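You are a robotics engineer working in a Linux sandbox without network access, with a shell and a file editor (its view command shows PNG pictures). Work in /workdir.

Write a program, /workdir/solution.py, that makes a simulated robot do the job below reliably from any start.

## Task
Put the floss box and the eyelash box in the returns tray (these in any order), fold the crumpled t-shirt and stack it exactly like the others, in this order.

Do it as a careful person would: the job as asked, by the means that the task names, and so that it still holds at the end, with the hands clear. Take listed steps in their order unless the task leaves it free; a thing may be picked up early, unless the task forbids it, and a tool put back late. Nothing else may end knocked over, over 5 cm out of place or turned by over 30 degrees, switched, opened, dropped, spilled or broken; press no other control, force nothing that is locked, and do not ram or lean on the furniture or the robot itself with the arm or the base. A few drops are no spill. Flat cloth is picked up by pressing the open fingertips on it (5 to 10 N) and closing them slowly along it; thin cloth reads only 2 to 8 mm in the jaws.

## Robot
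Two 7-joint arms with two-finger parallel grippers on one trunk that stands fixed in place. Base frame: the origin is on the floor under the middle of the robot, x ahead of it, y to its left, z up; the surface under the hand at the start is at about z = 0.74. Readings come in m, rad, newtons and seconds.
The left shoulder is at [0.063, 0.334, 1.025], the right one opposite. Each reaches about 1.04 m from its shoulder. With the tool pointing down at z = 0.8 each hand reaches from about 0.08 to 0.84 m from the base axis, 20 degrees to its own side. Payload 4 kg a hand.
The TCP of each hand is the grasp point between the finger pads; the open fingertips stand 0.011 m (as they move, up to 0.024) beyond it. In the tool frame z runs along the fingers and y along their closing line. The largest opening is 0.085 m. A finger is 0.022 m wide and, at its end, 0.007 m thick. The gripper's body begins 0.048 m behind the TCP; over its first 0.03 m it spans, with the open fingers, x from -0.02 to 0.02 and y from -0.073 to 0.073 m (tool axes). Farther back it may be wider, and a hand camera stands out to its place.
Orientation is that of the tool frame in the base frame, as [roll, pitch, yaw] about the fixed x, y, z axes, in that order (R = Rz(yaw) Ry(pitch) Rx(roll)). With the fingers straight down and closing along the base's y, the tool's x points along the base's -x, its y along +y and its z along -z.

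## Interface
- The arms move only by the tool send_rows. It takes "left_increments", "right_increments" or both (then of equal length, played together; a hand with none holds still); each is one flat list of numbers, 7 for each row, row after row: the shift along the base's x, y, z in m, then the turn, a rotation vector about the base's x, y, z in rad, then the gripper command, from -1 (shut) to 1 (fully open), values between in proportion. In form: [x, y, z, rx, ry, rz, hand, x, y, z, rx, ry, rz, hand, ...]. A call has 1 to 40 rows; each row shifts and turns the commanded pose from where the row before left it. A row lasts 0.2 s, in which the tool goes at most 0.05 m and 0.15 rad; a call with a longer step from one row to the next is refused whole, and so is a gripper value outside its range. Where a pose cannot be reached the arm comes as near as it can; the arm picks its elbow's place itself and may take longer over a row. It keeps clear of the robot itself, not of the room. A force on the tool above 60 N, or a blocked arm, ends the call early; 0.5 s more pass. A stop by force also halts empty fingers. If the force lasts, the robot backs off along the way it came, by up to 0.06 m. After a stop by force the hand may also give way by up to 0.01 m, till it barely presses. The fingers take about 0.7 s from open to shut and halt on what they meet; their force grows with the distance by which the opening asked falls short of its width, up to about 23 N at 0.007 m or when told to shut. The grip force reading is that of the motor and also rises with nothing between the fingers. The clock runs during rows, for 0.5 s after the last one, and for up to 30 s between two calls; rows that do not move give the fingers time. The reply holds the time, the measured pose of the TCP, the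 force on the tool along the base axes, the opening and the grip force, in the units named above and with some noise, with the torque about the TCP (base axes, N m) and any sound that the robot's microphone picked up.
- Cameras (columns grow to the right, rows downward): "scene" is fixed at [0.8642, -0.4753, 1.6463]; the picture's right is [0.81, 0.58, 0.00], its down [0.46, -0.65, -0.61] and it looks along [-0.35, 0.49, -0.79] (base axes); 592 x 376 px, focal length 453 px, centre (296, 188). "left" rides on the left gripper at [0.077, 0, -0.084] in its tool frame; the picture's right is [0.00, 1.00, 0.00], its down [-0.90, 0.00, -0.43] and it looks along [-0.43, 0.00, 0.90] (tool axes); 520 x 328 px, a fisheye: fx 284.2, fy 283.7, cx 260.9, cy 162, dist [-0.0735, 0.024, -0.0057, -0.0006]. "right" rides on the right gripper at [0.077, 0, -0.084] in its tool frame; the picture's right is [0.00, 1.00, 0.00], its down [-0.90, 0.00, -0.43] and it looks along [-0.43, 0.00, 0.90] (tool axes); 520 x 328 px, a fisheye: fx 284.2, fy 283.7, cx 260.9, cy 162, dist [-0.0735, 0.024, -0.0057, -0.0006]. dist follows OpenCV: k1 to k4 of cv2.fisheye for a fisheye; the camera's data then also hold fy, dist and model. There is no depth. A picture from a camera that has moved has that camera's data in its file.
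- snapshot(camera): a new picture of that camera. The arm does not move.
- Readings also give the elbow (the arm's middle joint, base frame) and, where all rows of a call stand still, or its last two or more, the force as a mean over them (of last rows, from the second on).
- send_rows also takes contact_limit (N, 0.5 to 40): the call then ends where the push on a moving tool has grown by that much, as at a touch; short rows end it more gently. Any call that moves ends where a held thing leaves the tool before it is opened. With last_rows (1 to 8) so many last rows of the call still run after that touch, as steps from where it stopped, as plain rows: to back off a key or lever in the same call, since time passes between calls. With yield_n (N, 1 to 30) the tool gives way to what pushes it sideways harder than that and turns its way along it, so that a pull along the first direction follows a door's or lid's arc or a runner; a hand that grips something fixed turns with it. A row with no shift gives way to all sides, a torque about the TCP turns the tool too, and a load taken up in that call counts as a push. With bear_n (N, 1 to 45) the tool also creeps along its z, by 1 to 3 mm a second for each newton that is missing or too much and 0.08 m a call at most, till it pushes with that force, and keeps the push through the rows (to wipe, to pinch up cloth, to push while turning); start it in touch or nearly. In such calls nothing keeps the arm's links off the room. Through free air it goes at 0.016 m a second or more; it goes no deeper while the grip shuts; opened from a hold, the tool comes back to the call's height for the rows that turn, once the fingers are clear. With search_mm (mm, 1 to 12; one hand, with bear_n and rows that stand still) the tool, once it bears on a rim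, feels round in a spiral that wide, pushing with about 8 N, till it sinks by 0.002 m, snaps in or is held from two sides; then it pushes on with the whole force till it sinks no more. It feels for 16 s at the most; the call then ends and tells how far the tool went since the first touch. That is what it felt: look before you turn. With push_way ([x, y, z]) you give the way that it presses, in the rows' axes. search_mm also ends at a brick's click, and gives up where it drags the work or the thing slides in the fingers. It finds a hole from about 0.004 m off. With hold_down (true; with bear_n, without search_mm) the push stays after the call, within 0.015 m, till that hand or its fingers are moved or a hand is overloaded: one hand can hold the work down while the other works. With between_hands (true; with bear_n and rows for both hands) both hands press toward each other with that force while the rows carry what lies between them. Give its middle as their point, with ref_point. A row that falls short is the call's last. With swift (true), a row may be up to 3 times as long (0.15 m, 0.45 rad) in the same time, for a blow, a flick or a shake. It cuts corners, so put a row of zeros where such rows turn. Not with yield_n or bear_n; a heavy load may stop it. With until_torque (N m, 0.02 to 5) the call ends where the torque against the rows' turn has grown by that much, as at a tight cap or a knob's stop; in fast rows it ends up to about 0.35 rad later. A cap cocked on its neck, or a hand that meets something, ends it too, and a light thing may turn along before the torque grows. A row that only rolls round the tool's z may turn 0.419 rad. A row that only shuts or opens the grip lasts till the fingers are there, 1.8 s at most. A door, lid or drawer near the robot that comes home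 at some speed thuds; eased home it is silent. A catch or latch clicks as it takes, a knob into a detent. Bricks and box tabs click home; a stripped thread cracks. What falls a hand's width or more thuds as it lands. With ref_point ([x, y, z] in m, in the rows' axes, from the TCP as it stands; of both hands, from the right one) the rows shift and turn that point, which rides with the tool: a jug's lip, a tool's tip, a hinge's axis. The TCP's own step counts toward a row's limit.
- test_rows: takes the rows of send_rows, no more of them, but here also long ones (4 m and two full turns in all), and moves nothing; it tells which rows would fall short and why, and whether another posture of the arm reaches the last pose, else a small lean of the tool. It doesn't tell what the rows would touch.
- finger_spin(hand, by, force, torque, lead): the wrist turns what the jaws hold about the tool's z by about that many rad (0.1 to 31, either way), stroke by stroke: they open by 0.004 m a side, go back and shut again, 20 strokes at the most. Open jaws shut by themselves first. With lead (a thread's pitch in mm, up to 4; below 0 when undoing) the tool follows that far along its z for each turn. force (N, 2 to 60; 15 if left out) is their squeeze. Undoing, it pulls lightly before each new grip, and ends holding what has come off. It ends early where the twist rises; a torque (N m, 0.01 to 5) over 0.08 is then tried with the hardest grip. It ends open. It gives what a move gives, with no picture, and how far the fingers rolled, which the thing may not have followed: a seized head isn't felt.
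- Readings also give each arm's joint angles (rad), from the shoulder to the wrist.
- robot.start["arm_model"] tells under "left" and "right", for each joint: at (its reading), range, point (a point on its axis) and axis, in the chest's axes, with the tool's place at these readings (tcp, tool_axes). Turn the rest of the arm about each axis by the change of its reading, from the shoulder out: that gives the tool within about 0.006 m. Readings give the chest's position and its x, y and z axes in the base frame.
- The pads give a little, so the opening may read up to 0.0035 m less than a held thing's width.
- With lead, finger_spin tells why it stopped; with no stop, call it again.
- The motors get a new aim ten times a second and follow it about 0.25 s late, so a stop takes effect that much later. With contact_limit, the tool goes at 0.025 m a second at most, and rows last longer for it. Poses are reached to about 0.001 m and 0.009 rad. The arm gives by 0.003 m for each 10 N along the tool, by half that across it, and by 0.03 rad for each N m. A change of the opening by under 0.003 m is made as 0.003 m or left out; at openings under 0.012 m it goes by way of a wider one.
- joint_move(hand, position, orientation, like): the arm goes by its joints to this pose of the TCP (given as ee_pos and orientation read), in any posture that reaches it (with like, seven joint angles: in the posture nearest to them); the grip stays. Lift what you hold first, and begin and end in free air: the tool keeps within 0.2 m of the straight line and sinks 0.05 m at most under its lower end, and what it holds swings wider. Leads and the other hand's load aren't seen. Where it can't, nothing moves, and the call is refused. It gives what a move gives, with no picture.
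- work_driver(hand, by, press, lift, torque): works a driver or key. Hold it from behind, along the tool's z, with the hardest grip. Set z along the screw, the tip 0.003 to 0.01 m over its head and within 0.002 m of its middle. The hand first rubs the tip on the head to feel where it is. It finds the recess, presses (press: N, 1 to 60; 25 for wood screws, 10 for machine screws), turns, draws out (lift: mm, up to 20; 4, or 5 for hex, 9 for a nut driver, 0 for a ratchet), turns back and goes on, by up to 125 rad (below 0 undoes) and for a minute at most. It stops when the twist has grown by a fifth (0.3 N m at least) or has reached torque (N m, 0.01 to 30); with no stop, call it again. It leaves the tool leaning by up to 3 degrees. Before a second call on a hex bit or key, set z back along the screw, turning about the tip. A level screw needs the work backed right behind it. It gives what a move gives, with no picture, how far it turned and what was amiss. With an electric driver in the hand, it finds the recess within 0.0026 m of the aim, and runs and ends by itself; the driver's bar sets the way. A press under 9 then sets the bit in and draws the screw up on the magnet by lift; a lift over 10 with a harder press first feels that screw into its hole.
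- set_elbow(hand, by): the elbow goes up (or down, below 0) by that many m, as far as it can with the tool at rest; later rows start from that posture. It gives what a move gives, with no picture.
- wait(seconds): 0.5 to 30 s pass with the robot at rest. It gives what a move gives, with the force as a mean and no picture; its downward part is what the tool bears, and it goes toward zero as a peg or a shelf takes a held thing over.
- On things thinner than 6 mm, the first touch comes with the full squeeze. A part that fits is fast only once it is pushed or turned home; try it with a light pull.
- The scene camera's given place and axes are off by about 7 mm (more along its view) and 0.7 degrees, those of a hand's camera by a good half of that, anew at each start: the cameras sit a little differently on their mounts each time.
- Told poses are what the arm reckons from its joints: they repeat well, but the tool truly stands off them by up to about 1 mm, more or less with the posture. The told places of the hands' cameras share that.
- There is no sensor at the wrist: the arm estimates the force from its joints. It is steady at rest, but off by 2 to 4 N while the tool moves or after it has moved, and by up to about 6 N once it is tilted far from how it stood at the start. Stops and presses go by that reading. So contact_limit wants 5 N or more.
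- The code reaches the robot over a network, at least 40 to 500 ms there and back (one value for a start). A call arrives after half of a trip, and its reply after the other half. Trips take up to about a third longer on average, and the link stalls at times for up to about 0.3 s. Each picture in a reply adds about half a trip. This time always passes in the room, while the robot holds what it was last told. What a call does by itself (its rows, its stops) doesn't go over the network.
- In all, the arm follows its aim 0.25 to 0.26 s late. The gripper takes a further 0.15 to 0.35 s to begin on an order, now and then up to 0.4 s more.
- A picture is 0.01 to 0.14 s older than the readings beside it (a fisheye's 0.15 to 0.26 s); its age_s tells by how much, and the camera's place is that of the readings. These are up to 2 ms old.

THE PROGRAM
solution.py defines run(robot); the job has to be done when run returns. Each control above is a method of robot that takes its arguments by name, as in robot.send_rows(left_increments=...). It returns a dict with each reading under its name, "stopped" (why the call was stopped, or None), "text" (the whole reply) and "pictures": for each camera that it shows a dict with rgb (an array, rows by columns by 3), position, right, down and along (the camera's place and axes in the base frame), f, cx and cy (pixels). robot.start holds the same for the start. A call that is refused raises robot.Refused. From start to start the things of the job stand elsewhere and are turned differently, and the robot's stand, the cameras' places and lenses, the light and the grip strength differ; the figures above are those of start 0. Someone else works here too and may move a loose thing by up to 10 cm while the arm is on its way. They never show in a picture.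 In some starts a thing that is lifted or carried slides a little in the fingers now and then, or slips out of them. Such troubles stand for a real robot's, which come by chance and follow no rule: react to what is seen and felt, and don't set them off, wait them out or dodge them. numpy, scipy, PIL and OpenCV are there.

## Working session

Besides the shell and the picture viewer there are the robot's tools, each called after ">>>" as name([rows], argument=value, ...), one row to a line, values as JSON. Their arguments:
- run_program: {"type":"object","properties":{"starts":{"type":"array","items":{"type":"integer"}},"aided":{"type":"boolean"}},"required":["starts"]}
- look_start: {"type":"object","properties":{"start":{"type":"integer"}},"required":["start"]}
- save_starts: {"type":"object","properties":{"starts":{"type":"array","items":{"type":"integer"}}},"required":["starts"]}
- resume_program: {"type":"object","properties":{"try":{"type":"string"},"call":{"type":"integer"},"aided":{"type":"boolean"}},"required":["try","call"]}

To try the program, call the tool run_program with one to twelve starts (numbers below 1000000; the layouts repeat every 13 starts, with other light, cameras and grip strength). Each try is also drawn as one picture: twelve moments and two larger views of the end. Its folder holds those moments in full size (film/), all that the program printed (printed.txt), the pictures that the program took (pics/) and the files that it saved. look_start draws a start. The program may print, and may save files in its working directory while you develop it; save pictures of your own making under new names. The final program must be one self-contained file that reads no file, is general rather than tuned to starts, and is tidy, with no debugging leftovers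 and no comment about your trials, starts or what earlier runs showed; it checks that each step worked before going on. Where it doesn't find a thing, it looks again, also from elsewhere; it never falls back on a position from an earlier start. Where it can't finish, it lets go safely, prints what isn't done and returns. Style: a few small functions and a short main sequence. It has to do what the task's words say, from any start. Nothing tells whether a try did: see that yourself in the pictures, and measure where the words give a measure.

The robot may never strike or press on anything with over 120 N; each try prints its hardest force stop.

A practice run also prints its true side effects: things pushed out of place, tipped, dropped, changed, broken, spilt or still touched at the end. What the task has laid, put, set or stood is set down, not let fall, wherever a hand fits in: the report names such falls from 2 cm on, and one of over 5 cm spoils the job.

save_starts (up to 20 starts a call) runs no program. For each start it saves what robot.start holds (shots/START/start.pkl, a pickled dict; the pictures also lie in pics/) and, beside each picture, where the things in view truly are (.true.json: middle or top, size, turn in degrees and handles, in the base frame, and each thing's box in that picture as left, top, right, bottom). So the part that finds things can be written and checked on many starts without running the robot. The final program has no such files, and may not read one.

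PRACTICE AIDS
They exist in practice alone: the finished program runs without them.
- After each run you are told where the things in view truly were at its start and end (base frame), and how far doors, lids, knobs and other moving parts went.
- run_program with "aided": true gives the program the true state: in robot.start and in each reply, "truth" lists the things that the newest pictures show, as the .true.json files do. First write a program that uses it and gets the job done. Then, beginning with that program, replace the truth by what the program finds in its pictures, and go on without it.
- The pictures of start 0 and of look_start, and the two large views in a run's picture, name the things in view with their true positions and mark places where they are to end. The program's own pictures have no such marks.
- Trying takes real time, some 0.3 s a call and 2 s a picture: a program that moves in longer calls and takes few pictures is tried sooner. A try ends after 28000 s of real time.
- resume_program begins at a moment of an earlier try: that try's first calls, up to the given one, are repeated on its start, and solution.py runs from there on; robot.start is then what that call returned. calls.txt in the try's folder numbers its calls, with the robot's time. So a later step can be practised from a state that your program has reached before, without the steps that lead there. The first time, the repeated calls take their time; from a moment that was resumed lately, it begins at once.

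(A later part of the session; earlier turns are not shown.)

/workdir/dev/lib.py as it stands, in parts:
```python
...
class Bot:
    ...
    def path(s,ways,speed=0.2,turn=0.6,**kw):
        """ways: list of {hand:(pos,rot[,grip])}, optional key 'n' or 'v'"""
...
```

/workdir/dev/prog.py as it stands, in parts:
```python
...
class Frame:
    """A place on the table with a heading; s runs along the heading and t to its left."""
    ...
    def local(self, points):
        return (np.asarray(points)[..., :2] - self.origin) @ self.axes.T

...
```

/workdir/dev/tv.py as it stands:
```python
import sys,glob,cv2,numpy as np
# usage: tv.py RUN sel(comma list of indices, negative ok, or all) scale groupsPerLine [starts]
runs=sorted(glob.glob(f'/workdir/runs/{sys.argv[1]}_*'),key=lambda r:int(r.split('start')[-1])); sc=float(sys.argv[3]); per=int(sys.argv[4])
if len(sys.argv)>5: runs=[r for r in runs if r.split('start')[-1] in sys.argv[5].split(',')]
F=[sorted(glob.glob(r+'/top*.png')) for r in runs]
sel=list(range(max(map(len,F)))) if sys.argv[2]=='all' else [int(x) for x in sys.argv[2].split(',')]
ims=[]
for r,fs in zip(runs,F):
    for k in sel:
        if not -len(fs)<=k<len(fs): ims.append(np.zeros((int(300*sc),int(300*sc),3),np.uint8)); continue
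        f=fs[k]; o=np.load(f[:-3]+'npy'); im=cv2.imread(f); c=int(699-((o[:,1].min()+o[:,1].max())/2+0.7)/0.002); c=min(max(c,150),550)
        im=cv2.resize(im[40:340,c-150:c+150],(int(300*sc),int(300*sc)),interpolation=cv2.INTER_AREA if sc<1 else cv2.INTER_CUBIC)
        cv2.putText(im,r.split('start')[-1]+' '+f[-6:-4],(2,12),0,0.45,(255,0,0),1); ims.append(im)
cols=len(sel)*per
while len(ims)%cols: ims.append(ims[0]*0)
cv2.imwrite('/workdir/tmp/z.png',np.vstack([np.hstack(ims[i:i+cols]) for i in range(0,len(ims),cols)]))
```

```bash
cd /workdir; for s in 2 3 4 6 10; do echo "=== $s"; grep -v "^ \|mean force\|snap\|end real\|collar\|\] P " runs/033_start$s/log.txt | cut -c1-330 | head -$([ $s = 2 ] && echo 22 || echo 45) | grep -v "^Trace\|^prog\|^$\|During" ; done
```

```text
=== 2
[11 22s] fit returns tray 0.53 [0.76 0.35] 34.0
[11 22s] fit returns tray 0.87 [0.76 0.36] 34.0
[11 22s] fit returns tray 0.8 [0.76  0.362] 33.0
[11 22s] fit returns tray 0.8 [0.76  0.364] 34.0
[11 22s] fit returns tray 0.49 [0.762 0.37 ] 32.0
[11 22s] fit returns tray 0.35 [ 0.436 -0.354] -90.0
[11 22s] fit returns tray 0.3 [ 1.    -0.632] 0.0
[11 22s] fit returns tray 0.55 [0.762 0.36 ] 34.0
[13 28s] fit returns tray 0.82 [0.76 0.36] 34.0
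[17 32s] pile [ 0.85  -0.242] 11.3 [0.223 0.182] 0.801 [0.1   0.108]
[17 32s] table 0.5 0.504 0.08500000000000021
[17 32s] fit eyelash box 0.25 [0.724 0.262] -89.0
[17 32s] fit eyelash box 0.45 [ 0.57  -0.304] -79.0
[17 32s] fit eyelash box 0.49 [ 0.574 -0.302] -77.0
[17 32s] fit eyelash box 0.5 [ 0.572 -0.31 ] -78.0
[17 32s] fit eyelash box 0.79 [ 0.57  -0.314] -77.0
[17 32s] fit eyelash box 0.25 [ 0.576 -0.504] -90.0
[17 32s] fit eyelash box 0.52 [ 0.574 -0.316] -77.0
[17 32s] fit eyelash box 0.25 [ 0.64  -0.316] -90.0
[19 41s] fit eyelash box 0.88 [ 0.574 -0.318] -77.0
[28 57s] fit eyelash box 0.79 [ 0.568 -0.198] -55.0
[30 61s] fit eyelash box 0.7 [ 0.566 -0.198] -55.0
=== 3
[11 23s] fit returns tray 0.55 [0.75  0.312] 14.0
[11 23s] fit returns tray 0.84 [0.744 0.308] 14.0
[11 23s] fit returns tray 0.77 [0.746 0.31 ] 14.0
[11 23s] fit returns tray 0.72 [0.746 0.31 ] 14.0
[11 23s] fit returns tray 0.36 [0.4   0.106] -90.0
[11 23s] fit returns tray 0.46 [ 0.4 -0.4] 0.0
[11 23s] fit returns tray 0.33 [ 0.4  -0.41] 0.0
[11 23s] fit returns tray 0.66 [0.746 0.314] 14.0
[13 29s] fit returns tray 0.81 [0.746 0.31 ] 14.0
[17 35s] pile [ 0.869 -0.252] -15.9 [0.223 0.183] 0.801 [0.101 0.108]
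[17 35s] table 0.496 0.5 0.0650000000000002
[17 35s] fit eyelash box 0.26 [ 0.584 -0.358] 2.0
[17 35s] fit eyelash box 0.25 [0.544 0.492] 0.0
[17 35s] fit eyelash box 0.25 [0.68  0.154] -90.0
[17 35s] fit eyelash box 0.71 [ 0.6  -0.39] -83.0
[17 35s] fit eyelash box 0.46 [ 0.602 -0.392] -86.0
[17 35s] fit eyelash box 0.74 [ 0.606 -0.388] -82.0
[17 35s] fit eyelash box 0.51 [ 0.604 -0.386] -81.0
[17 35s] fit eyelash box 0.27 [ 0.4  -0.15] -86.0
[19 44s] fit eyelash box 0.8 [ 0.606 -0.392] -82.0
[28 62s] fit eyelash box 0.81 [ 0.56  -0.246] -55.0
[30 67s] fit eyelash box 0.77 [ 0.558 -0.244] -54.0
[39 84s] fit eyelash box 0.85 [0.708 0.3  ] -76.0
[39 84s] fit floss box 0.71 [0.564 0.3  ] 84.0
[39 84s] fit floss box 0.26 [0.564 0.504] -88.0
[39 84s] fit floss box 0.58 [0.562 0.298] 84.0
[39 84s] fit floss box 0.29 [0.562 0.296] 83.0
[39 84s] fit floss box 0.66 [0.56  0.294] 84.0
[39 84s] fit floss box 0.62 [0.56  0.296] 86.0
[39 84s] fit floss box 0.6 [0.56  0.298] 84.0
[39 84s] fit floss box 0.37 [0.564 0.304] 87.0
[41 92s] fit floss box 0.86 [0.562 0.298] 85.0
[50 110s] fit floss box 0.83 [0.786 0.32 ] 13.0
[53 113s] top00 own [[0.856, 0.083, 0.763], [0.649, 0.058, 0.771], [0.603, -0.178, 0.741], [0.597, 0.153, 0.753]] neck [0.753, 0.026, 0.742] open 0.42 TOP 0.788
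[53 113s] hem 0 [ 0.607 -0.013] -7.7 0.248 0.288 0.06
[53 113s] tips [array([0.59799999, 0.15800001]), array([ 0.59399998, -0.178     ])] -8.68206175422597 {'left': (array([0.608, 0.151]), array([180.,   0., -33.])), 'right': (array([ 0.599, -0.167]), array([180.,   0.,  46.]))}
[57 124s] hold {'left': (0.006, [0.1, 2.3, 10.3], 3.3), 'right': (0.0039, [-0.1, 1.3, 7.3], 25.4)}
[60 130s] hold {'left': (0.0031, [-1.3, -0.9, 0.9], 25.4), 'right': (0.0039, [1.0, 1.7, -2.5], 26.2)}
[66 140s] top01 own [[0.701, 0.216, 0.757], [0.677, -0.068, 0.742], [0.825, -0.148, 0.775], [0.859, 0.283, 0.759]] neck [0.845, 0.043, 0.748] open 0.58 TOP 0.784
[66 140s] hem 0 [0.654 0.066] -4.4 0.304 0.268 0.0837
[66 140s] tips [array([ 0.65600002, -0.068     ]), array([ 0.87199998, -0.148     ])] 61.67686020942074 {'left': (array([ 0.665, -0.06 ]), array([180.,   0.,  44.])), 'right': (array([ 0.864, -0.139]), array([180.,   0., 117.]))}
[67 144s] ! send_rows None ['right hand out of reach, approached as far as the arm can: row 10 (row 10: joint 4 at its end (1 is at the shoulder); short by 0.008 m and 0.052 rad)']
[67 144s] short {'left': (array([ 0.665, -0.06 ,  0.819]), array([0.662, 0.028, 0.912]), [0.51, 0.913, -0.003, 0.864, 0.112, 1.26, -1.054]), 'right': (array([ 0.864, -0.139,  0.819]), array([ 0.79 , -0.116,  0.918]), [0.251, 1.299, -0.464, 0.021, 0.391, 1.655, 1.056])}
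[68 146s] ! send_rows None ['right hand out of reach, approached as far as the arm can: row 1 (row 1: joint 4 at its end (1 is at the shoulder); short by 0.018 m and 0.105 rad)']
[68 146s] short {'left': (array([ 0.665, -0.06 ,  0.819]), array([0.663, 0.013, 0.897]), [0.524, 0.967, 0.002, 0.792, 0.094, 1.3, -1.101]), 'right': (array([ 0.864, -0.139,  0.819]), array([ 0.791, -0.118,  0.915]), [0.246, 1.3, -0.466, 0.028, 0.389, 1.648, 1.073])}
=== 4
[11 22s] fit returns tray 0.33 [0.408 0.128] -90.0
[11 22s] fit returns tray 0.44 [ 0.4   -0.404] 0.0
[11 22s] fit returns tray 0.36 [ 1.016 -0.7  ] -90.0
[11 22s] fit returns tray 0.63 [0.75  0.308] 25.0
[12 27s] ! send_rows None ['right hand out of reach, approached as far as the arm can: row 7 (row 7: joint 4 at its end (1 is at the shoulder); short by 0.016 m and 0.0 rad)']
[12 27s] short {'right': (array([0.646, 0.18 , 1.1  ]), array([0.652, 0.124, 1.098]), [0.775, 1.052, -0.056, 0.04, 0.36, 1.712, -0.686]), 'left': (array([0.62, 0.48, 1.1 ]), array([0.628, 0.438, 1.101]), [-0.403, 0.351, -0.237, 1.354, 0.0, 1.019, 0.199])}
[13 28s] ! send_rows None ['right hand out of reach, approached as far as the arm can: row 1 (row 1: joint 4 at its end (1 is at the shoulder); short by 0.024 m and 0.0 rad)']
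[13 28s] short {'right': (array([0.646, 0.18 , 1.1  ]), array([0.65 , 0.128, 1.098]), [0.78, 1.063, -0.054, 0.021, 0.358, 1.719, -0.686]), 'left': (array([0.62, 0.48, 1.1 ]), array([0.624, 0.459, 1.1  ]), [-0.449, 0.356, -0.236, 1.349, -0.023, 1.025, 0.253])}
=== 6
[11 23s] fit returns tray 0.48 [0.74 0.45] -26.0
[11 23s] fit returns tray 0.81 [0.742 0.448] -25.0
[11 23s] fit returns tray 0.69 [0.742 0.448] -25.0
[11 23s] fit returns tray 0.7 [0.744 0.45 ] -25.0
[11 23s] fit returns tray 0.39 [0.406 0.196] -90.0
[11 23s] fit returns tray 0.47 [ 0.4   -0.408] 0.0
[11 23s] fit returns tray 0.33 [ 0.802 -0.584] 0.0
[11 23s] fit returns tray 0.39 [0.738 0.464] -26.0
[13 30s] fit returns tray 0.8 [0.74  0.448] -25.0
[17 36s] pile [ 0.799 -0.288] -6.3 [0.224 0.184] 0.798 [0.1   0.108]
[17 36s] table 0.494 0.498 0.08000000000000021
[17 36s] fit eyelash box 0.28 [ 0.58 -0.2 ] -6.0
[17 36s] fit eyelash box 0.72 [ 0.596 -0.22 ] 85.0
[17 36s] fit eyelash box 0.71 [ 0.596 -0.22 ] 86.0
[17 36s] fit eyelash box 0.31 [0.47  0.698] 0.0
[17 36s] fit eyelash box 0.78 [ 0.596 -0.23 ] 85.0
[17 36s] fit eyelash box 0.25 [ 0.57 -0.51] -90.0
[17 36s] fit eyelash box 0.25 [ 0.686 -0.152] -90.0
[17 36s] fit eyelash box 0.46 [ 0.596 -0.224] 84.0
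[19 46s] fit eyelash box 0.89 [ 0.598 -0.228] 85.0
[28 64s] fit eyelash box 0.79 [ 0.558 -0.146] -55.0
[30 68s] fit eyelash box 0.73 [ 0.558 -0.146] -55.0
[37 85s] ! send_rows None ['left hand out of reach, approached as far as the arm can: row 2 (row 2: joint 4 at its end (1 is at the shoulder); short by 0.013 m and 0.0 rad)']
[37 85s] short {'left': (array([0.707, 0.472, 0.921]), array([0.706, 0.471, 0.834]), [-0.34, 1.435, -0.836, 0.042, 0.56, 1.902, 2.257])}
[38 88s] ! send_rows None ['left hand out of reach, approached as far as the arm can: row 1 (row 1: joint 4 at its end (1 is at the shoulder); short by 0.022 m and 0.017 rad)']
[38 88s] short {'left': (array([0.707, 0.472, 0.921]), array([0.704, 0.47 , 0.855]), [-0.337, 1.412, -0.869, 0.028, 0.592, 1.934, 2.253])}
[38 88s] trouble a hand did not reach its place
[40 91s] ! send_rows None ['left hand out of reach, approached as far as the arm can: row 1 (row 1: joint 4 at its end (1 is at the shoulder); short by 0.033 m and 0.0 rad)']
[40 91s] short {'left': (array([0.704, 0.47 , 0.95 ]), array([0.702, 0.47 , 0.868]), [-0.34, 1.388, -0.866, 0.042, 0.588, 1.943, 2.243])}
[41 92s] ! send_rows None ['left hand out of reach, approached as far as the arm can: row 1 (row 1: joint 4 at its end (1 is at the shoulder); short by 0.03 m and 0.0 rad)']
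[41 92s] short {'left': (array([0.704, 0.47 , 0.95 ]), array([0.702, 0.469, 0.88 ]), [-0.332, 1.375, -0.864, 0.021, 0.586, 1.963, 2.244])}
[43 94s] ! send_rows None ['left hand out of reach, approached as far as the arm can: row 1 (row 1: joint 4 at its end (1 is at the shoulder); short by 0.024 m and 0.0 rad)']
[43 94s] short {'left': (array([0.702, 0.469, 0.95 ]), array([0.7  , 0.47 , 0.892]), [-0.349, 1.351, -0.869, 0.056, 0.578, 1.957, 2.231])}
[44 95s] ! send_rows None ['left hand out of reach, approached as far as the arm can: row 1 (row 1: joint 4 at its end (1 is at the shoulder); short by 0.022 m and 0.0 rad)']
[44 95s] short {'left': (array([0.702, 0.469, 0.95 ]), array([0.7  , 0.469, 0.899]), [-0.337, 1.349, -0.866, 0.023, 0.578, 1.981, 2.239])}
[44 95s] Traceback (most recent call last):
=== 10
[11 22s] fit returns tray 0.66 [0.736 0.258] -18.0
[11 22s] fit returns tray 0.76 [0.74 0.26] -18.0
[11 22s] fit returns tray 0.69 [0.742 0.258] -18.0
[11 22s] fit returns tray 0.73 [0.742 0.258] -18.0
[11 22s] fit returns tray 0.35 [0.414 0.014] -90.0
[11 22s] fit returns tray 0.49 [0.738 0.27 ] -19.0
[11 22s] fit returns tray 0.43 [0.734 0.268] -17.0
[11 22s] fit returns tray 0.67 [0.738 0.264] -18.0
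[13 27s] fit returns tray 0.77 [0.74 0.26] -18.0
[17 33s] pile [ 0.758 -0.455] 5.7 [0.222 0.183] 0.798 [0.1   0.107]
[17 33s] table 0.498 0.502 -0.08999999999999994
[17 33s] fit eyelash box 0.33 [0.404 0.608] -84.0
[17 33s] fit eyelash box 0.25 [0.56  0.158] -90.0
[17 33s] fit eyelash box 0.25 [0.674 0.514] -90.0
[17 33s] fit eyelash box 0.69 [ 0.578 -0.358] 75.0
[17 33s] fit eyelash box 0.79 [ 0.572 -0.368] 75.0
[17 33s] fit eyelash box 0.56 [ 0.574 -0.362] 75.0
[17 33s] fit eyelash box 0.79 [ 0.574 -0.362] 75.0
[17 33s] fit eyelash box 0.46 [0.476 0.51 ] -74.0
[19 43s] fit eyelash box 0.9 [ 0.574 -0.364] 75.0
[28 61s] fit eyelash box 0.85 [ 0.564 -0.106] -55.0
[30 65s] fit eyelash box 0.8 [ 0.564 -0.108] -56.0
[39 84s] fit eyelash box 0.85 [0.704 0.274] 72.0
[39 84s] fit floss box 0.76 [0.578 0.234] 75.0
[39 84s] fit floss box 0.26 [0.548 0.178] 3.0
[39 84s] fit floss box 0.25 [0.676 0.162] 88.0
[39 84s] fit floss box 0.76 [0.58  0.236] 75.0
[39 84s] fit floss box 0.72 [0.572 0.224] 75.0
[39 84s] fit floss box 0.68 [0.572 0.234] 77.0
[39 84s] fit floss box 0.64 [0.574 0.234] 75.0
[39 84s] fit floss box 0.29 [0.578 0.24 ] 77.0
[41 92s] fit floss box 0.89 [0.58  0.236] 75.0
[50 108s] fit floss box 0.83 [0.78  0.248] -18.0
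[53 110s] top00 own [[0.876, 0.074, 0.763], [0.69, -0.019, 0.771], [0.726, -0.257, 0.741], [0.61, 0.053, 0.753]] neck [0.799, -0.015, 0.742] open 0.42 TOP 0.788
[53 110s] hem 0 [ 0.676 -0.088] 12.2 0.237 0.286 0.0588
[57 117s] hold {'left': (0.0035, [-0.2, -1.2, 6.0], 41.6), 'right': (0.0028, [-1.4, 0.6, 3.6], 41.8)}
[59 122s] hold {'left': (0.0032, [-1.1, -4.4, 1.2], 41.1), 'right': (0.0028, [-2.6, 0.2, -2.9], 41.9)}
[65 133s] top01 own [[0.808, 0.032, 0.76], [0.522, -0.014, 0.75], [0.523, -0.19, 0.741], [0.554, 0.016, 0.741]] neck [0.701, -0.109, 0.755] open 0.38 TOP 0.799
[65 133s] hem 0 [ 0.521 -0.056] -8.1 0.239 0.274 0.0532
[65 133s] tips [array([0.52200001, 0.036     ]), array([ 0.49000001, -0.204     ])] -15.594644766692412 {'left': (array([0.532, 0.03 ]), array([180.,   0., -33.])), 'right': (array([ 0.497, -0.194]), array([180.,   0.,  39.]))}
[69 143s] hold {'left': (0.008, [-0.5, -3.2, 13.5], 35.6), 'right': (0.0063, [0.1, 0.4, 13.5], 14.8)}
[71 148s] ! send_rows stopped in row 1 (right hand): the force on the tool changed by as much as was asked; the commanded pose now lies on the row's line, as far along as the tool got ["stopped in row 1 (right hand): the force on the tool changed by as much as was asked; the commanded pose now lies on the row's line, as far alon
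[72 148s] hold {'left': (0.0077, [1.0, -7.9, 1.5], 33.8), 'right': (0.0063, [-1.7, 6.4, -0.2], 15.4)}
[75 157s] short {'left': (array([0.83 , 0.029, 0.851]), array([0.83 , 0.04 , 0.844]), [0.422, 1.089, -0.093, 0.885, 0.552, 0.681, -0.796]), 'right': (array([ 0.83 , -0.21 ,  0.847]), array([ 0.83 , -0.22 ,  0.845]), [0.199, 0.946, 0.023, 1.201, 0.26, 0.414, -0.417])}
[79 161s] top02 own [[0.829, 0.092, 0.742], [0.842, 0.0, 0.771], [0.86, -0.197, 0.762], [0.862, 0.04, 0.761]] neck [0.871, -0.073, 0.742] open 0.23 TOP 0.816
```

```bash
cd /workdir; python3 dev/tv.py 033 0,1,2,3,4,5,6 0.55 1 0,1,2,3,5,7,8,10,11,12; python3 - <<'E'
import cv2,numpy as np
a=cv2.imread('tmp/z.png'); R=[]
for s in (0,1,2,3,5,7,8,10,11,12):
    i=cv2.imread(f'runs/033_start{s}/side.png')
    R.append(np.zeros((165,660,3),np.uint8) if i is None else cv2.resize(i,(660,165),interpolation=cv2.INTER_AREA))
cv2.imwrite('tmp/z.png',np.hstack([a,np.vstack(R)]))
E
```

```text
[ WARN:0@0.050] global loadsave.cpp:275 findDecoder imread_('runs/033_start3/side.png'): can't open/read file: check file path/integrity
[ WARN:0@0.064] global loadsave.cpp:275 findDecoder imread_('runs/033_start10/side.png'): can't open/read file: check file path/integrity
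```

View /workdir/tmp/z.png

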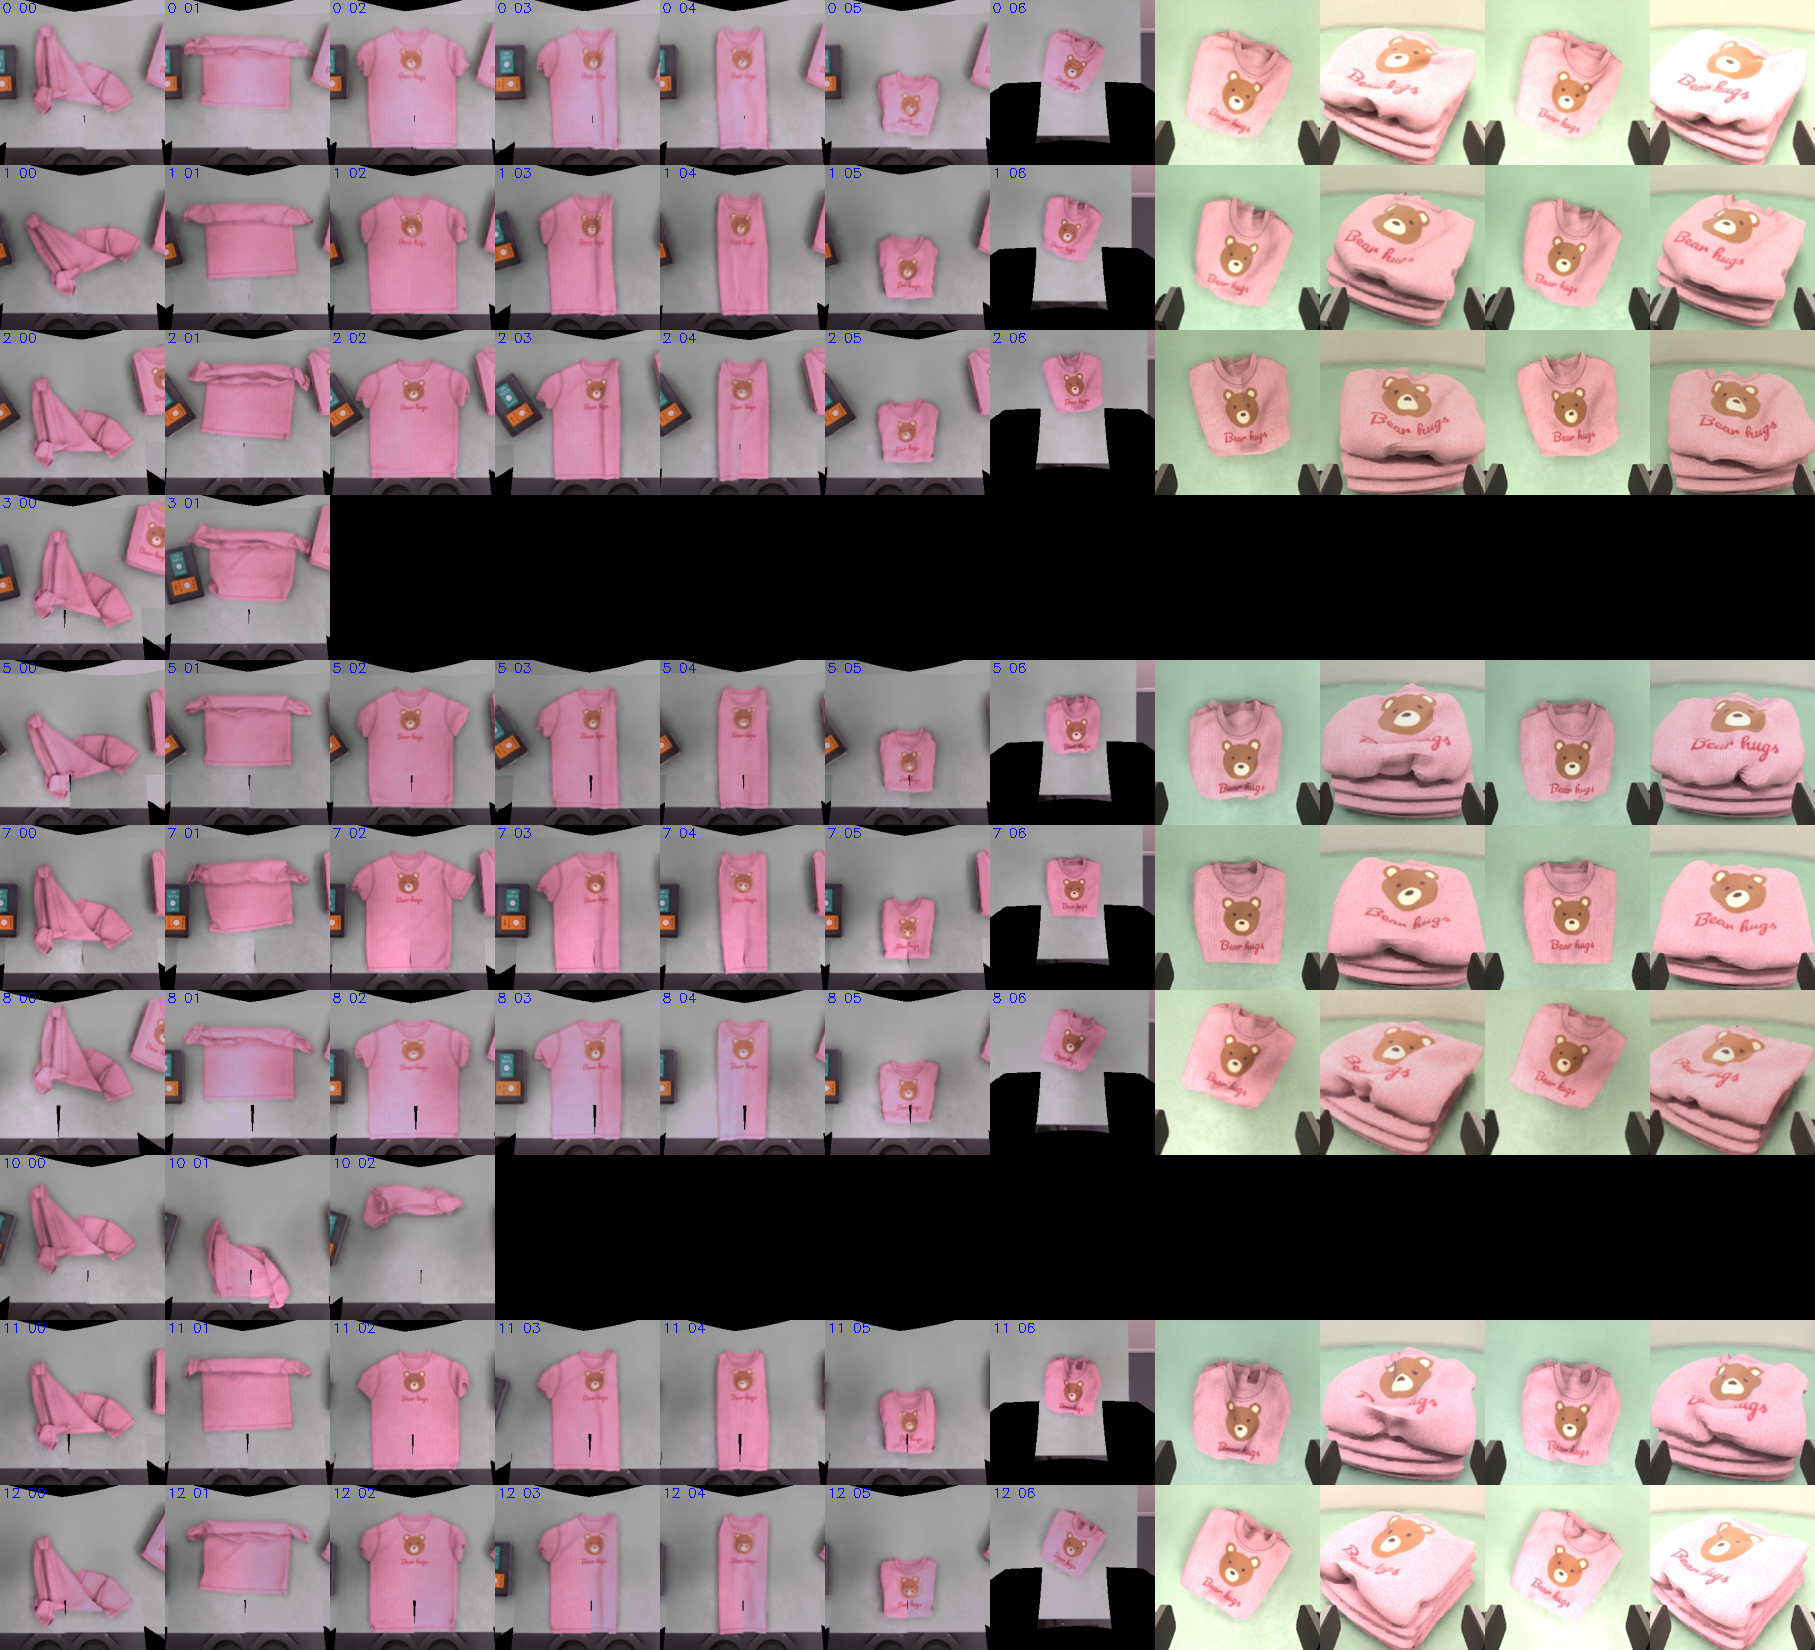

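```bash
cd /workdir; cat > dev/summ.py <<'E'
import sys,glob,re,ast,numpy as np
sys.path.insert(0,'/workdir/dev'); import prog
PILE={0:(0.824,-0.273,-21),1:(0.821,-0.352,-17),2:(0.849,-0.242,10),3:(0.869,-0.251,-17),5:(0.808,-0.348,3),6:(0.801,-0.289,-8),7:(0.821,-0.31,2),8:(0.865,-0.284,-22),9:(0.845,-0.267,34),10:(0.76,-0.456,5),11:(0.807,-0.368,-5),12:(0.829,-0.346,-32)}
for r in sys.argv[1:]:
  for d in sorted(glob.glob(f'/workdir/runs/{r}_*'),key=lambda r:int(r.split('start')[-1])):
    log=open(d+'/log.txt').read(); k=int(d.split('start')[-1])
    tops=re.findall(r'TOP ([\d.]+)',log); st=re.findall(r'\] strip .*? (\[[\d. ]+\]) \[',log); pk=re.findall(r'\] packet \S+ +\S+ *\]? \S+ (.*)',log)
    out=f'{k:4d} L{k%13:<2d} TOP '+' '.join(f'{(float(t)-(0.802 if float(t)>0.815 else 0.74))*1000:.0f}' for t in tops[-4:])+' strip '+(st[-1] if st else '')
    m=re.findall(r'\] packet .*? (\[[\d. ]+\]) ([\d.]+) \[(.*)\]',log)
    if m: w=m[-1][2].split(); out+=f' packet {m[-1][0]} w {w[0]}..{w[-1]}'
    t=re.search(r'end real \d+ (\{.*\})',log)
    if t and 'stacked' in log:
        t=ast.literal_eval(t.group(1)); p=[float(x) for x in re.findall(r'-?\d+\.?\d*',re.findall(r'\] pile (.*)',log)[-1])]
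        p=PILE.get(k%13,p[:3]); f=prog.Frame(p[:2],p[2]); mm=lambda a:(1000*f.local(a)).round().astype(int).tolist()
        out+=f"\n      corners {mm(t['corners'])} neck {mm(t['neck'])} hem {mm(t['own_corners'][:2])} seen "+re.findall(r'\] stacked (.*)',log)[-1]
    print(out)
E
python3 dev/summ.py 033; grep -v "^ \|snap\|end real\|collar\|\] P \| fit " runs/033_start2/log.txt | cut -c1-250 | head -16;  sed -n 17,52p runs/033_start2/calls.txt | tr '\n' ';'; for s in 0 1 2 3 5 7 8 10 11 12; do grep -m2 "hold" runs/033_start$s/log.txt | tail -1 | cut -c1-150; done
```

```text
   0 L0  TOP 27 39 52 41 strip [0.456 0.188] packet [0.22  0.229] w 0.186..0.224
      corners [[-118, 78], [-94, -81], [77, -97], [63, 100]] neck [83, -12] hem [[66, 45], [58, -32]] seen [-0.118 -0.103] [0.103 0.104]
   1 L1  TOP 28 40 51 40 strip [0.445 0.186] packet [0.227 0.216] w 0.178..0.214
      corners [[-84, 76], [-103, -94], [66, -104], [70, 109]] neck [88, 3] hem [[97, 48], [64, 2]] seen [-0.118 -0.104] [0.104 0.105]
   2 L2  TOP 29 39 48 41 strip [0.444 0.188] packet [0.228 0.226] w 0.182..0.22
      corners [[84, 98], [-79, 82], [-104, -83], [63, -120]] neck [95, -1] hem [[104, 33], [70, -24]] seen [-0.117 -0.114] [0.109 0.098]
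   3 L3  TOP 48 44 strip 
   4 L4  TOP  strip 
   5 L5  TOP 28 39 56 43 strip [0.447 0.187] packet [0.213 0.207] w 0.18..0.202
      corners [[66, 98], [-94, 89], [-100, -66], [77, -83]] neck [86, -15] hem [[71, 20], [50, -38]] seen [-0.113 -0.101] [0.102 0.102]
   6 L6  TOP  strip 
   7 L7  TOP 30 43 47 39 strip [0.448 0.177] packet [0.222 0.195] w 0.172..0.19
      corners [[75, 93], [-113, 82], [-119, -86], [73, -106]] neck [83, -2] hem [[73, 10], [61, -38]] seen [-0.121 -0.104] [0.1   0.095]
   8 L8  TOP 28 41 45 38 strip [0.446 0.19 ] packet [0.214 0.219] w 0.182..0.21
      corners [[-115, 80], [-96, -88], [76, -114], [75, 92]] neck [85, -9] hem [[56, 2], [56, -31]] seen [-0.114 -0.114] [0.1   0.097]
  10 L10 TOP 48 59 14 strip 
  11 L11 TOP 25 44 55 45 strip [0.442 0.19 ] packet [0.213 0.212] w 0.188..0.208
      corners [[-98, 82], [-112, -84], [75, -84], [67, 96]] neck [79, -16] hem [[75, 10], [52, -33]] seen [-0.116 -0.109] [0.103 0.1  ]
  12 L12 TOP 27 40 53 41 strip [0.442 0.184] packet [0.21  0.212] w 0.182..0.204
      corners [[-112, 87], [-101, -83], [84, -90], [67, 110]] neck [78, 5] hem [[71, 34], [78, -20]] seen [-0.112 -0.093] [0.101 0.109]
[17 32s] pile [ 0.85  -0.242] 11.3 [0.223 0.182] 0.801 [0.1   0.108]
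[17 32s] table 0.5 0.504 0.08500000000000021
[22 47s] ! send_rows None ['left_mean force: [3.09, 0.65, -1.08]', 'right_mean force: [0.19, -0.11, 1.53]', 'heard: crack']
[25 53s] ! send_rows None ['left_mean force: [3.58, 0.81, -1.52]', 'right_mean force: [0.31, -0.72, 2.88]']
[33 67s] ! send_rows None ['left_mean force: [2.4, 0.97, -1.88]', 'right_mean force: [-0.61, 0.32, -0.22]']
[36 74s] ! send_rows None ['left_mean force: [2.04, -0.53, 0.21]', 'right_mean force: [-1.01, -0.01, -0.39]']
[44 89s] ! send_rows None ['left_mean force: [-0.2, -0.48, 2.92]', 'right_mean force: [-1.11, 0.16, 0.5]']
[47 98s] ! send_rows None ['left_mean force: [2.32, 0.85, -0.39]', 'right_mean force: [-1.1, 0.58, 0.48]']
[53 104s] top00 own [[0.812, 0.17, 0.763], [0.619, 0.092, 0.771], [0.637, -0.148, 0.741], [0.544, 0.169, 0.753]] neck [0.728, 0.088, 0.742] open 0.42 TOP 0.788
[53 104s] hem 0 [0.6  0.02] 8.1 0.244 0.287 0.0606
[53 104s] tips [array([0.542, 0.178]), array([ 0.62800002, -0.148     ])] 6.778165668624041 {'left': (array([0.553, 0.174]), array([180.,   0., -21.])), 'right': (array([ 0.631, -0.136]), array([180.,   0.,  62.]))}
[56 115s] ! send_rows None ['left_mean force: [2.43, 1.79, 9.86]', 'right_mean force: [-2.26, -0.58, 11.39]']
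[57 115s] hold {'left': (0.0037, [2.9, 2.5, 10.9], 14.6), 'right': (0.0031, [-2.2, -0.7, 11.7], 40.5)}
[60 121s] hold {'left': (0.0037, [2.0, -1.4, -1.3], 14.2), 'right': (0.0037, [-0.9, 3.1, 0.3], 40.3)}
[62 128s] ! send_rows None ['left_mean force: [4.81, 1.94, -0.5]', 'right_mean force: [-0.95, 1.56, 0.83]']
[66 131s] top01 own [[0.669, 0.244, 0.742], [0.637, -0.076, 0.752], [0.821, -0.147, 0.748], [0.861, 0.28, 0.744]] neck [0.836, 0.046, 0.748] open 0.61 TOP 0.784
17 32.5 s snapshot;18 41.4 s send_rows;19 41.5 s snapshot;20 43.1 s send_rows;21 44.9 s send_rows;22 46.9 s send_rows;23 48.7 s send_rows;24 51.5 s send_rows;25 52.7 s send_rows;26 54.1 s send_rows;27 56.6 s send_rows;28 56.7 s snapshot;29 61.1 s send_rows;30 61.2 s snapshot;31 62.9 s send_rows;32 64.7 s send_rows;33 66.6 s send_rows;34 70.0 s send_rows;35 72.6 s send_rows;36 73.9 s send_rows;37 75.3 s send_rows;38 77.5 s send_rows;39 77.7 s snapshot;40 83.8 s send_rows;41 84.0 s snapshot;42 85.5 s send_rows;43 87.3 s send_rows;44 89.3 s send_rows;45 93.5 s send_rows;46 96.8 s send_rows;47 98.2 s send_rows;48 99.8 s send_rows;49 101.7 s send_rows;50 101.8 s snapshot;51 104.4 s send_rows;52 104.5 s snapshot;[49 102s] hold {'left': (0.0052, [-0.9, -2.0, 1.0], 14.8), 'right': (0.0044, [1.8, 4.0, -0.1], 22.9)}
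[60 124s] hold {'left': (0.0028, [-1.1, -1.3, 1.6], 14.1), 'right': (0.0052, [2.1, -0.7, 0.2], 5.0)}
[60 121s] hold {'left': (0.0037, [2.0, -1.4, -1.3], 14.2), 'right': (0.0037, [-0.9, 3.1, 0.3], 40.3)}
[60 130s] hold {'left': (0.0031, [-1.3, -0.9, 0.9], 25.4), 'right': (0.0039, [1.0, 1.7, -2.5], 26.2)}
[49 113s] hold {'left': (0.0029, [2.1, -0.7, 0.4], 37.4), 'right': (0.0035, [-0.1, 1.8, -0.7], 38.5)}
[60 139s] hold {'left': (0.0029, [-1.8, 0.0, -1.6], 36.1), 'right': (0.0045, [0.8, 2.6, -1.3], 10.5)}
[60 121s] hold {'left': (0.0044, [-3.0, -4.4, 1.2], 6.0), 'right': (0.0044, [2.7, 1.4, -0.1], 17.9)}
[59 122s] hold {'left': (0.0032, [-1.1, -4.4, 1.2], 41.1), 'right': (0.0028, [-2.6, 0.2, -2.9], 41.9)}
[60 126s] hold {'left': (0.0036, [0.6, -0.4, -1.4], 10.0), 'right': (0.0061, [-0.6, 3.0, 1.4], 2.9)}
[60 125s] hold {'left': (0.0032, [-1.4, -3.1, -0.4], 18.7), 'right': (0.0043, [-0.1, 2.1, 0.3], 8.3)}
```

```bash
cd /workdir; python3 - <<'E'
import cv2,numpy as np,glob
R=[]
for s,n in ((10,4),(3,2),(0,2)):
    for f in sorted(glob.glob(f'runs/033_start{s}/pics/*_scene.png'))[1:1+n]:
        i=cv2.imread(f)[20:376,100:520].copy(); cv2.putText(i,f[9:],(2,14),0,0.5,(0,255,255),1); R.append(i)
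cv2.imwrite('tmp/z.png',np.vstack([np.hstack(R[:4]),np.hstack(R[4:8])]))
E
grep -n "lash" -i runs/033_start2/printed.txt | head; ls runs/033_start2/film
```

```text
00_0s.png
01_28s.png
02_53s.png
03_73s.png
04_97s.png
05_121s.png
06_137s.png
07_163s.png
08_190s.png
09_212s.png
10_241s.png
11_280s.png
```

View /workdir/tmp/z.png

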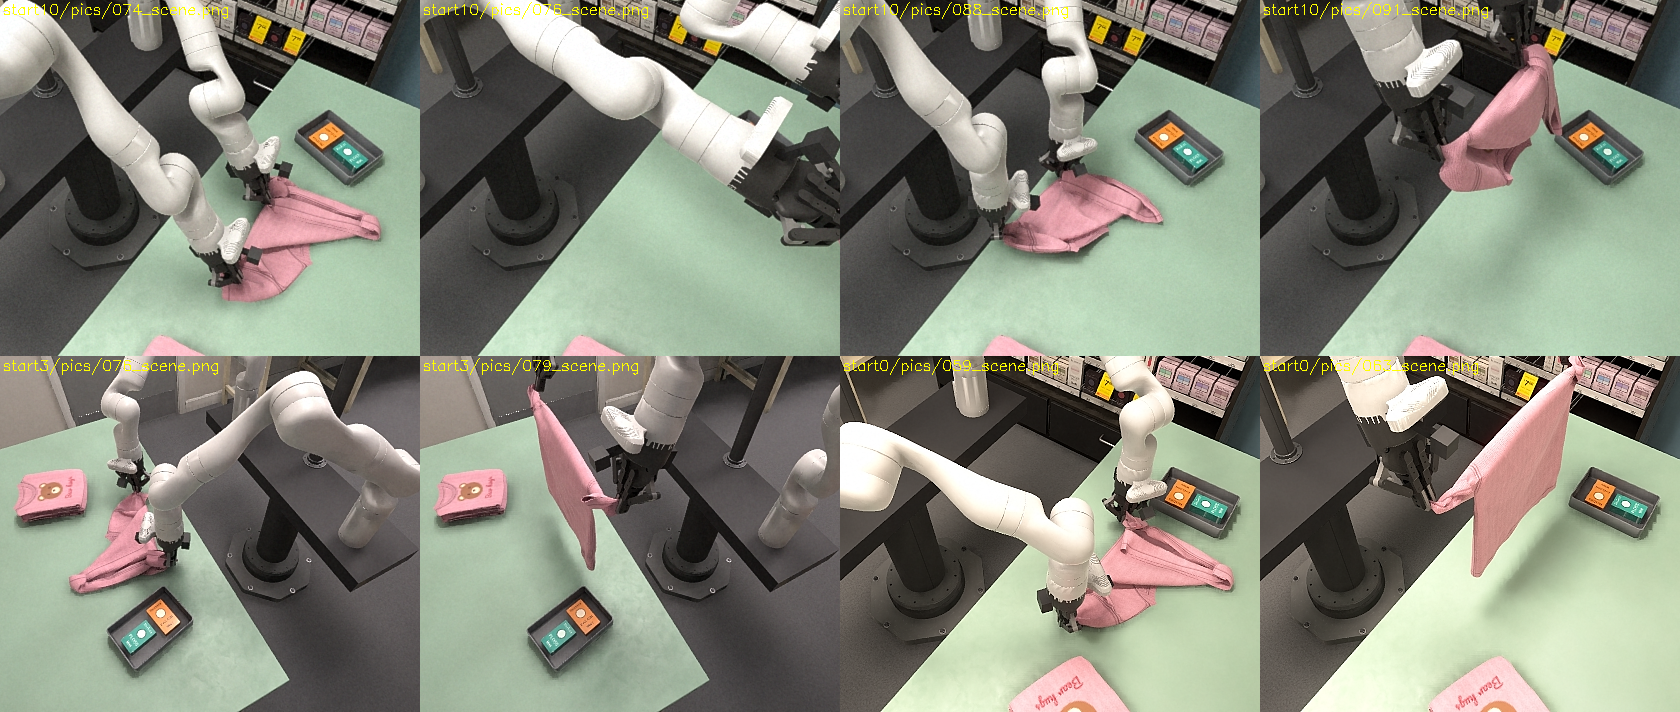

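```bash
cd /workdir; for s in 0 1 2 5 7 8 11 12; do echo "== $s"; grep -E "first side|\] strip|top0[45]" runs/033_start$s/log.txt | sed 's/array//g; s/neck.*TOP/TOP/' | cut -d']' -f2- | cut -c1-200;  grep "hold" runs/033_start$s/log.txt | tail -5 | head -3| sed -E "s/, \[[^]]*\], [0-9.]+\)/)/g" | cut -d']' -f2- | tr '\n' ' '; echo; done; python3 - <<'E'
import cv2,numpy as np,glob
R=[cv2.imread(f) for f in sorted(glob.glob('runs/033_start4/pics/*_left.png'))[1:3]+sorted(glob.glob('runs/033_start4/pics/*_right.png'))[1:2]]
a=np.hstack(R)
T=[cv2.resize(cv2.imread(f'runs/033_start{s}/top01.png')[60:320,170:470],None,fx=1.3,fy=1.3) for s in (3,2,7,12)]
b=np.hstack(T); cv2.imwrite('tmp/z.png',np.vstack([a,b[:,:a.shape[1]]]))
E
```

```text
== 0
 first side [0.502 0.051] 0.9 [0.081 0.082 0.081 0.081 0.08  0.081]
 top04 own [[0.5, 0.094, 0.742], [0.511, -0.01, 0.742], [0.838, 0.1, 0.741], [0.84, 0.025, 0.755]] TOP 0.767
 strip [0.716 0.07 ] 3.6 [0.456 0.188] [([0.091, 0.092, 0.092, 0.091, 0.087, 0.081]), ([0.09 , 0.088, 0.091, 0.093, 0.092, 0.092])]
 top05 own [[0.758, 0.139, 0.747], [0.745, 0.012, 0.752], [0.7, 0.062, 0.745], [0.712, 0.057, 0.762]] TOP 0.779
 hold {'left': (0.0068), 'right': (0.0076)}  hold {'left': (0.0064), 'right': (0.0064)}  hold {'right': (0.0068)} 
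== 1
 first side [ 0.496 -0.012] 1.6 [0.079 0.075 0.071 0.071 0.073 0.074]
 top04 own [[0.499, 0.022, 0.742], [0.508, -0.039, 0.742], [0.843, 0.038, 0.741], [0.827, -0.044, 0.752]] TOP 0.768
 strip [0.714 0.   ] 1.2 [0.445 0.186] [([0.084, 0.087, 0.089, 0.092, 0.092, 0.087]), ([0.088, 0.087, 0.091, 0.091, 0.084, 0.076])]
 top05 own [[0.758, 0.052, 0.751], [0.759, -0.039, 0.746], [0.705, 0.009, 0.745], [0.712, -0.013, 0.752]] TOP 0.78
 hold {'left': (0.006), 'right': (0.0072)}  hold {'left': (0.0056), 'right': (0.0064)}  hold {'right': (0.0064)} 
== 2
 first side [0.497 0.061] 0.1 [0.079 0.081 0.081 0.081 0.077 0.075]
 top04 own [[0.494, 0.102, 0.742], [0.501, 0.044, 0.741], [0.833, 0.117, 0.741], [0.831, 0.057, 0.745]] TOP 0.769
 strip [0.709 0.075] 0.0 [0.444 0.188] [([0.089, 0.091, 0.093, 0.093, 0.093, 0.089]), ([0.091, 0.091, 0.093, 0.093, 0.091, 0.089])]
 top05 own [[0.753, 0.12, 0.756], [0.749, 0.034, 0.746], [0.717, 0.076, 0.751], [0.711, 0.079, 0.754]] TOP 0.779
 hold {'left': (0.0068), 'right': (0.0068)}  hold {'left': (0.0061), 'right': (0.0065)}  hold {'right': (0.0048)} 
== 5
 first side [0.503 0.013] 0.5 [0.085 0.084 0.082 0.081 0.078 0.078]
 top04 own [[0.503, 0.066, 0.742], [0.511, -0.008, 0.742], [0.846, 0.006, 0.741], [0.835, -0.012, 0.75]] TOP 0.768
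 strip [0.72 0.03] -0.3 [0.447 0.187] [([0.083, 0.09 , 0.092, 0.093, 0.091, 0.085]), ([0.093, 0.092, 0.092, 0.089, 0.087, 0.091])]
 top05 own [[0.759, 0.072, 0.747], [0.749, -0.017, 0.758], [0.697, 0.003, 0.753], [0.722, 0.035, 0.746]] TOP 0.779
 hold {'left': (0.0068), 'right': (0.0068)}  hold {'left': (0.0064), 'right': (0.0064)}  hold {'right': (0.0073)} 
== 7
 first side [0.504 0.012] 2.1 [0.075 0.076 0.08  0.083 0.083 0.082]
 top04 own [[0.511, 0.039, 0.742], [0.515, -0.009, 0.742], [0.848, 0.093, 0.742], [0.841, 0.036, 0.746]] TOP 0.77
 strip [0.72  0.031] 0.9 [0.448 0.177] [([0.072, 0.079, 0.082, 0.085, 0.088, 0.085]), ([0.084, 0.085, 0.086, 0.087, 0.086, 0.088])]
 top05 own [[0.745, 0.055, 0.744], [0.743, -0.007, 0.76], [0.694, 0.021, 0.745], [0.707, 0.04, 0.764]] TOP 0.783
 hold {'left': (0.0067), 'right': (0.0077)}  hold {'left': (0.0064), 'right': (0.007)}  hold {'right': (0.0064)} 
== 8
 first side [0.497 0.075] 0.3 [0.089 0.093 0.093 0.094 0.092 0.09 ]
 top04 own [[0.498, 0.117, 0.742], [0.505, 0.06, 0.742], [0.832, 0.089, 0.741], [0.835, 0.055, 0.758]] TOP 0.768
 strip [0.71  0.086] 0.0 [0.446 0.19 ] [([0.09 , 0.092, 0.094, 0.094, 0.094, 0.092]), ([0.084, 0.084, 0.09 , 0.092, 0.092, 0.094])]
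 top05 own [[0.732, 0.119, 0.755], [0.741, 0.051, 0.748], [0.717, 0.074, 0.749], [0.708, 0.081, 0.763]] TOP 0.781
 hold {'left': (0.008), 'right': (0.0072)}  hold {'left': (0.0072), 'right': (0.0068)}  hold {'right': (0.0064)} 
== 11
 first side [ 0.492 -0.   ] 0.3 [0.084 0.084 0.085 0.081 0.079 0.076]
 top04 own [[0.495, 0.051, 0.742], [0.501, -0.03, 0.742], [0.833, 0.04, 0.741], [0.832, -0.018, 0.754]] TOP 0.765
 strip [0.71  0.012] 0.0 [0.442 0.19 ] [([0.09 , 0.094, 0.094, 0.094, 0.094, 0.092]), ([0.092, 0.094, 0.094, 0.09 , 0.084, 0.078])]
 top05 own [[0.755, 0.069, 0.748], [0.748, -0.034, 0.752], [0.72, 0.009, 0.747], [0.703, 0.022, 0.759]] TOP 0.784
 hold {'left': (0.0068), 'right': (0.0068)}  hold {'left': (0.0065), 'right': (0.0061)}  hold {'right': (0.0072)} 
== 12
 first side [0.5  0.04] -0.9 [0.082 0.08  0.081 0.082 0.079 0.076]
 top04 own [[0.503, 0.083, 0.742], [0.51, -0.007, 0.742], [0.839, 0.109, 0.741], [0.826, 0.043, 0.747]] TOP 0.767
 strip [0.716 0.052] 0.3 [0.442 0.184] [([0.089, 0.091, 0.09 , 0.09 , 0.088, 0.083]), ([0.091, 0.083, 0.086, 0.088, 0.09 , 0.091])]
 top05 own [[0.752, 0.112, 0.746], [0.751, 0.008, 0.746], [0.687, 0.057, 0.745], [0.689, 0.057, 0.75]] TOP 0.78
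 hold {'left': (0.0064), 'right': (0.0067)}  hold {'left': (0.0064), 'right': (0.0067)}  hold {'right': (0.0067)} 
```

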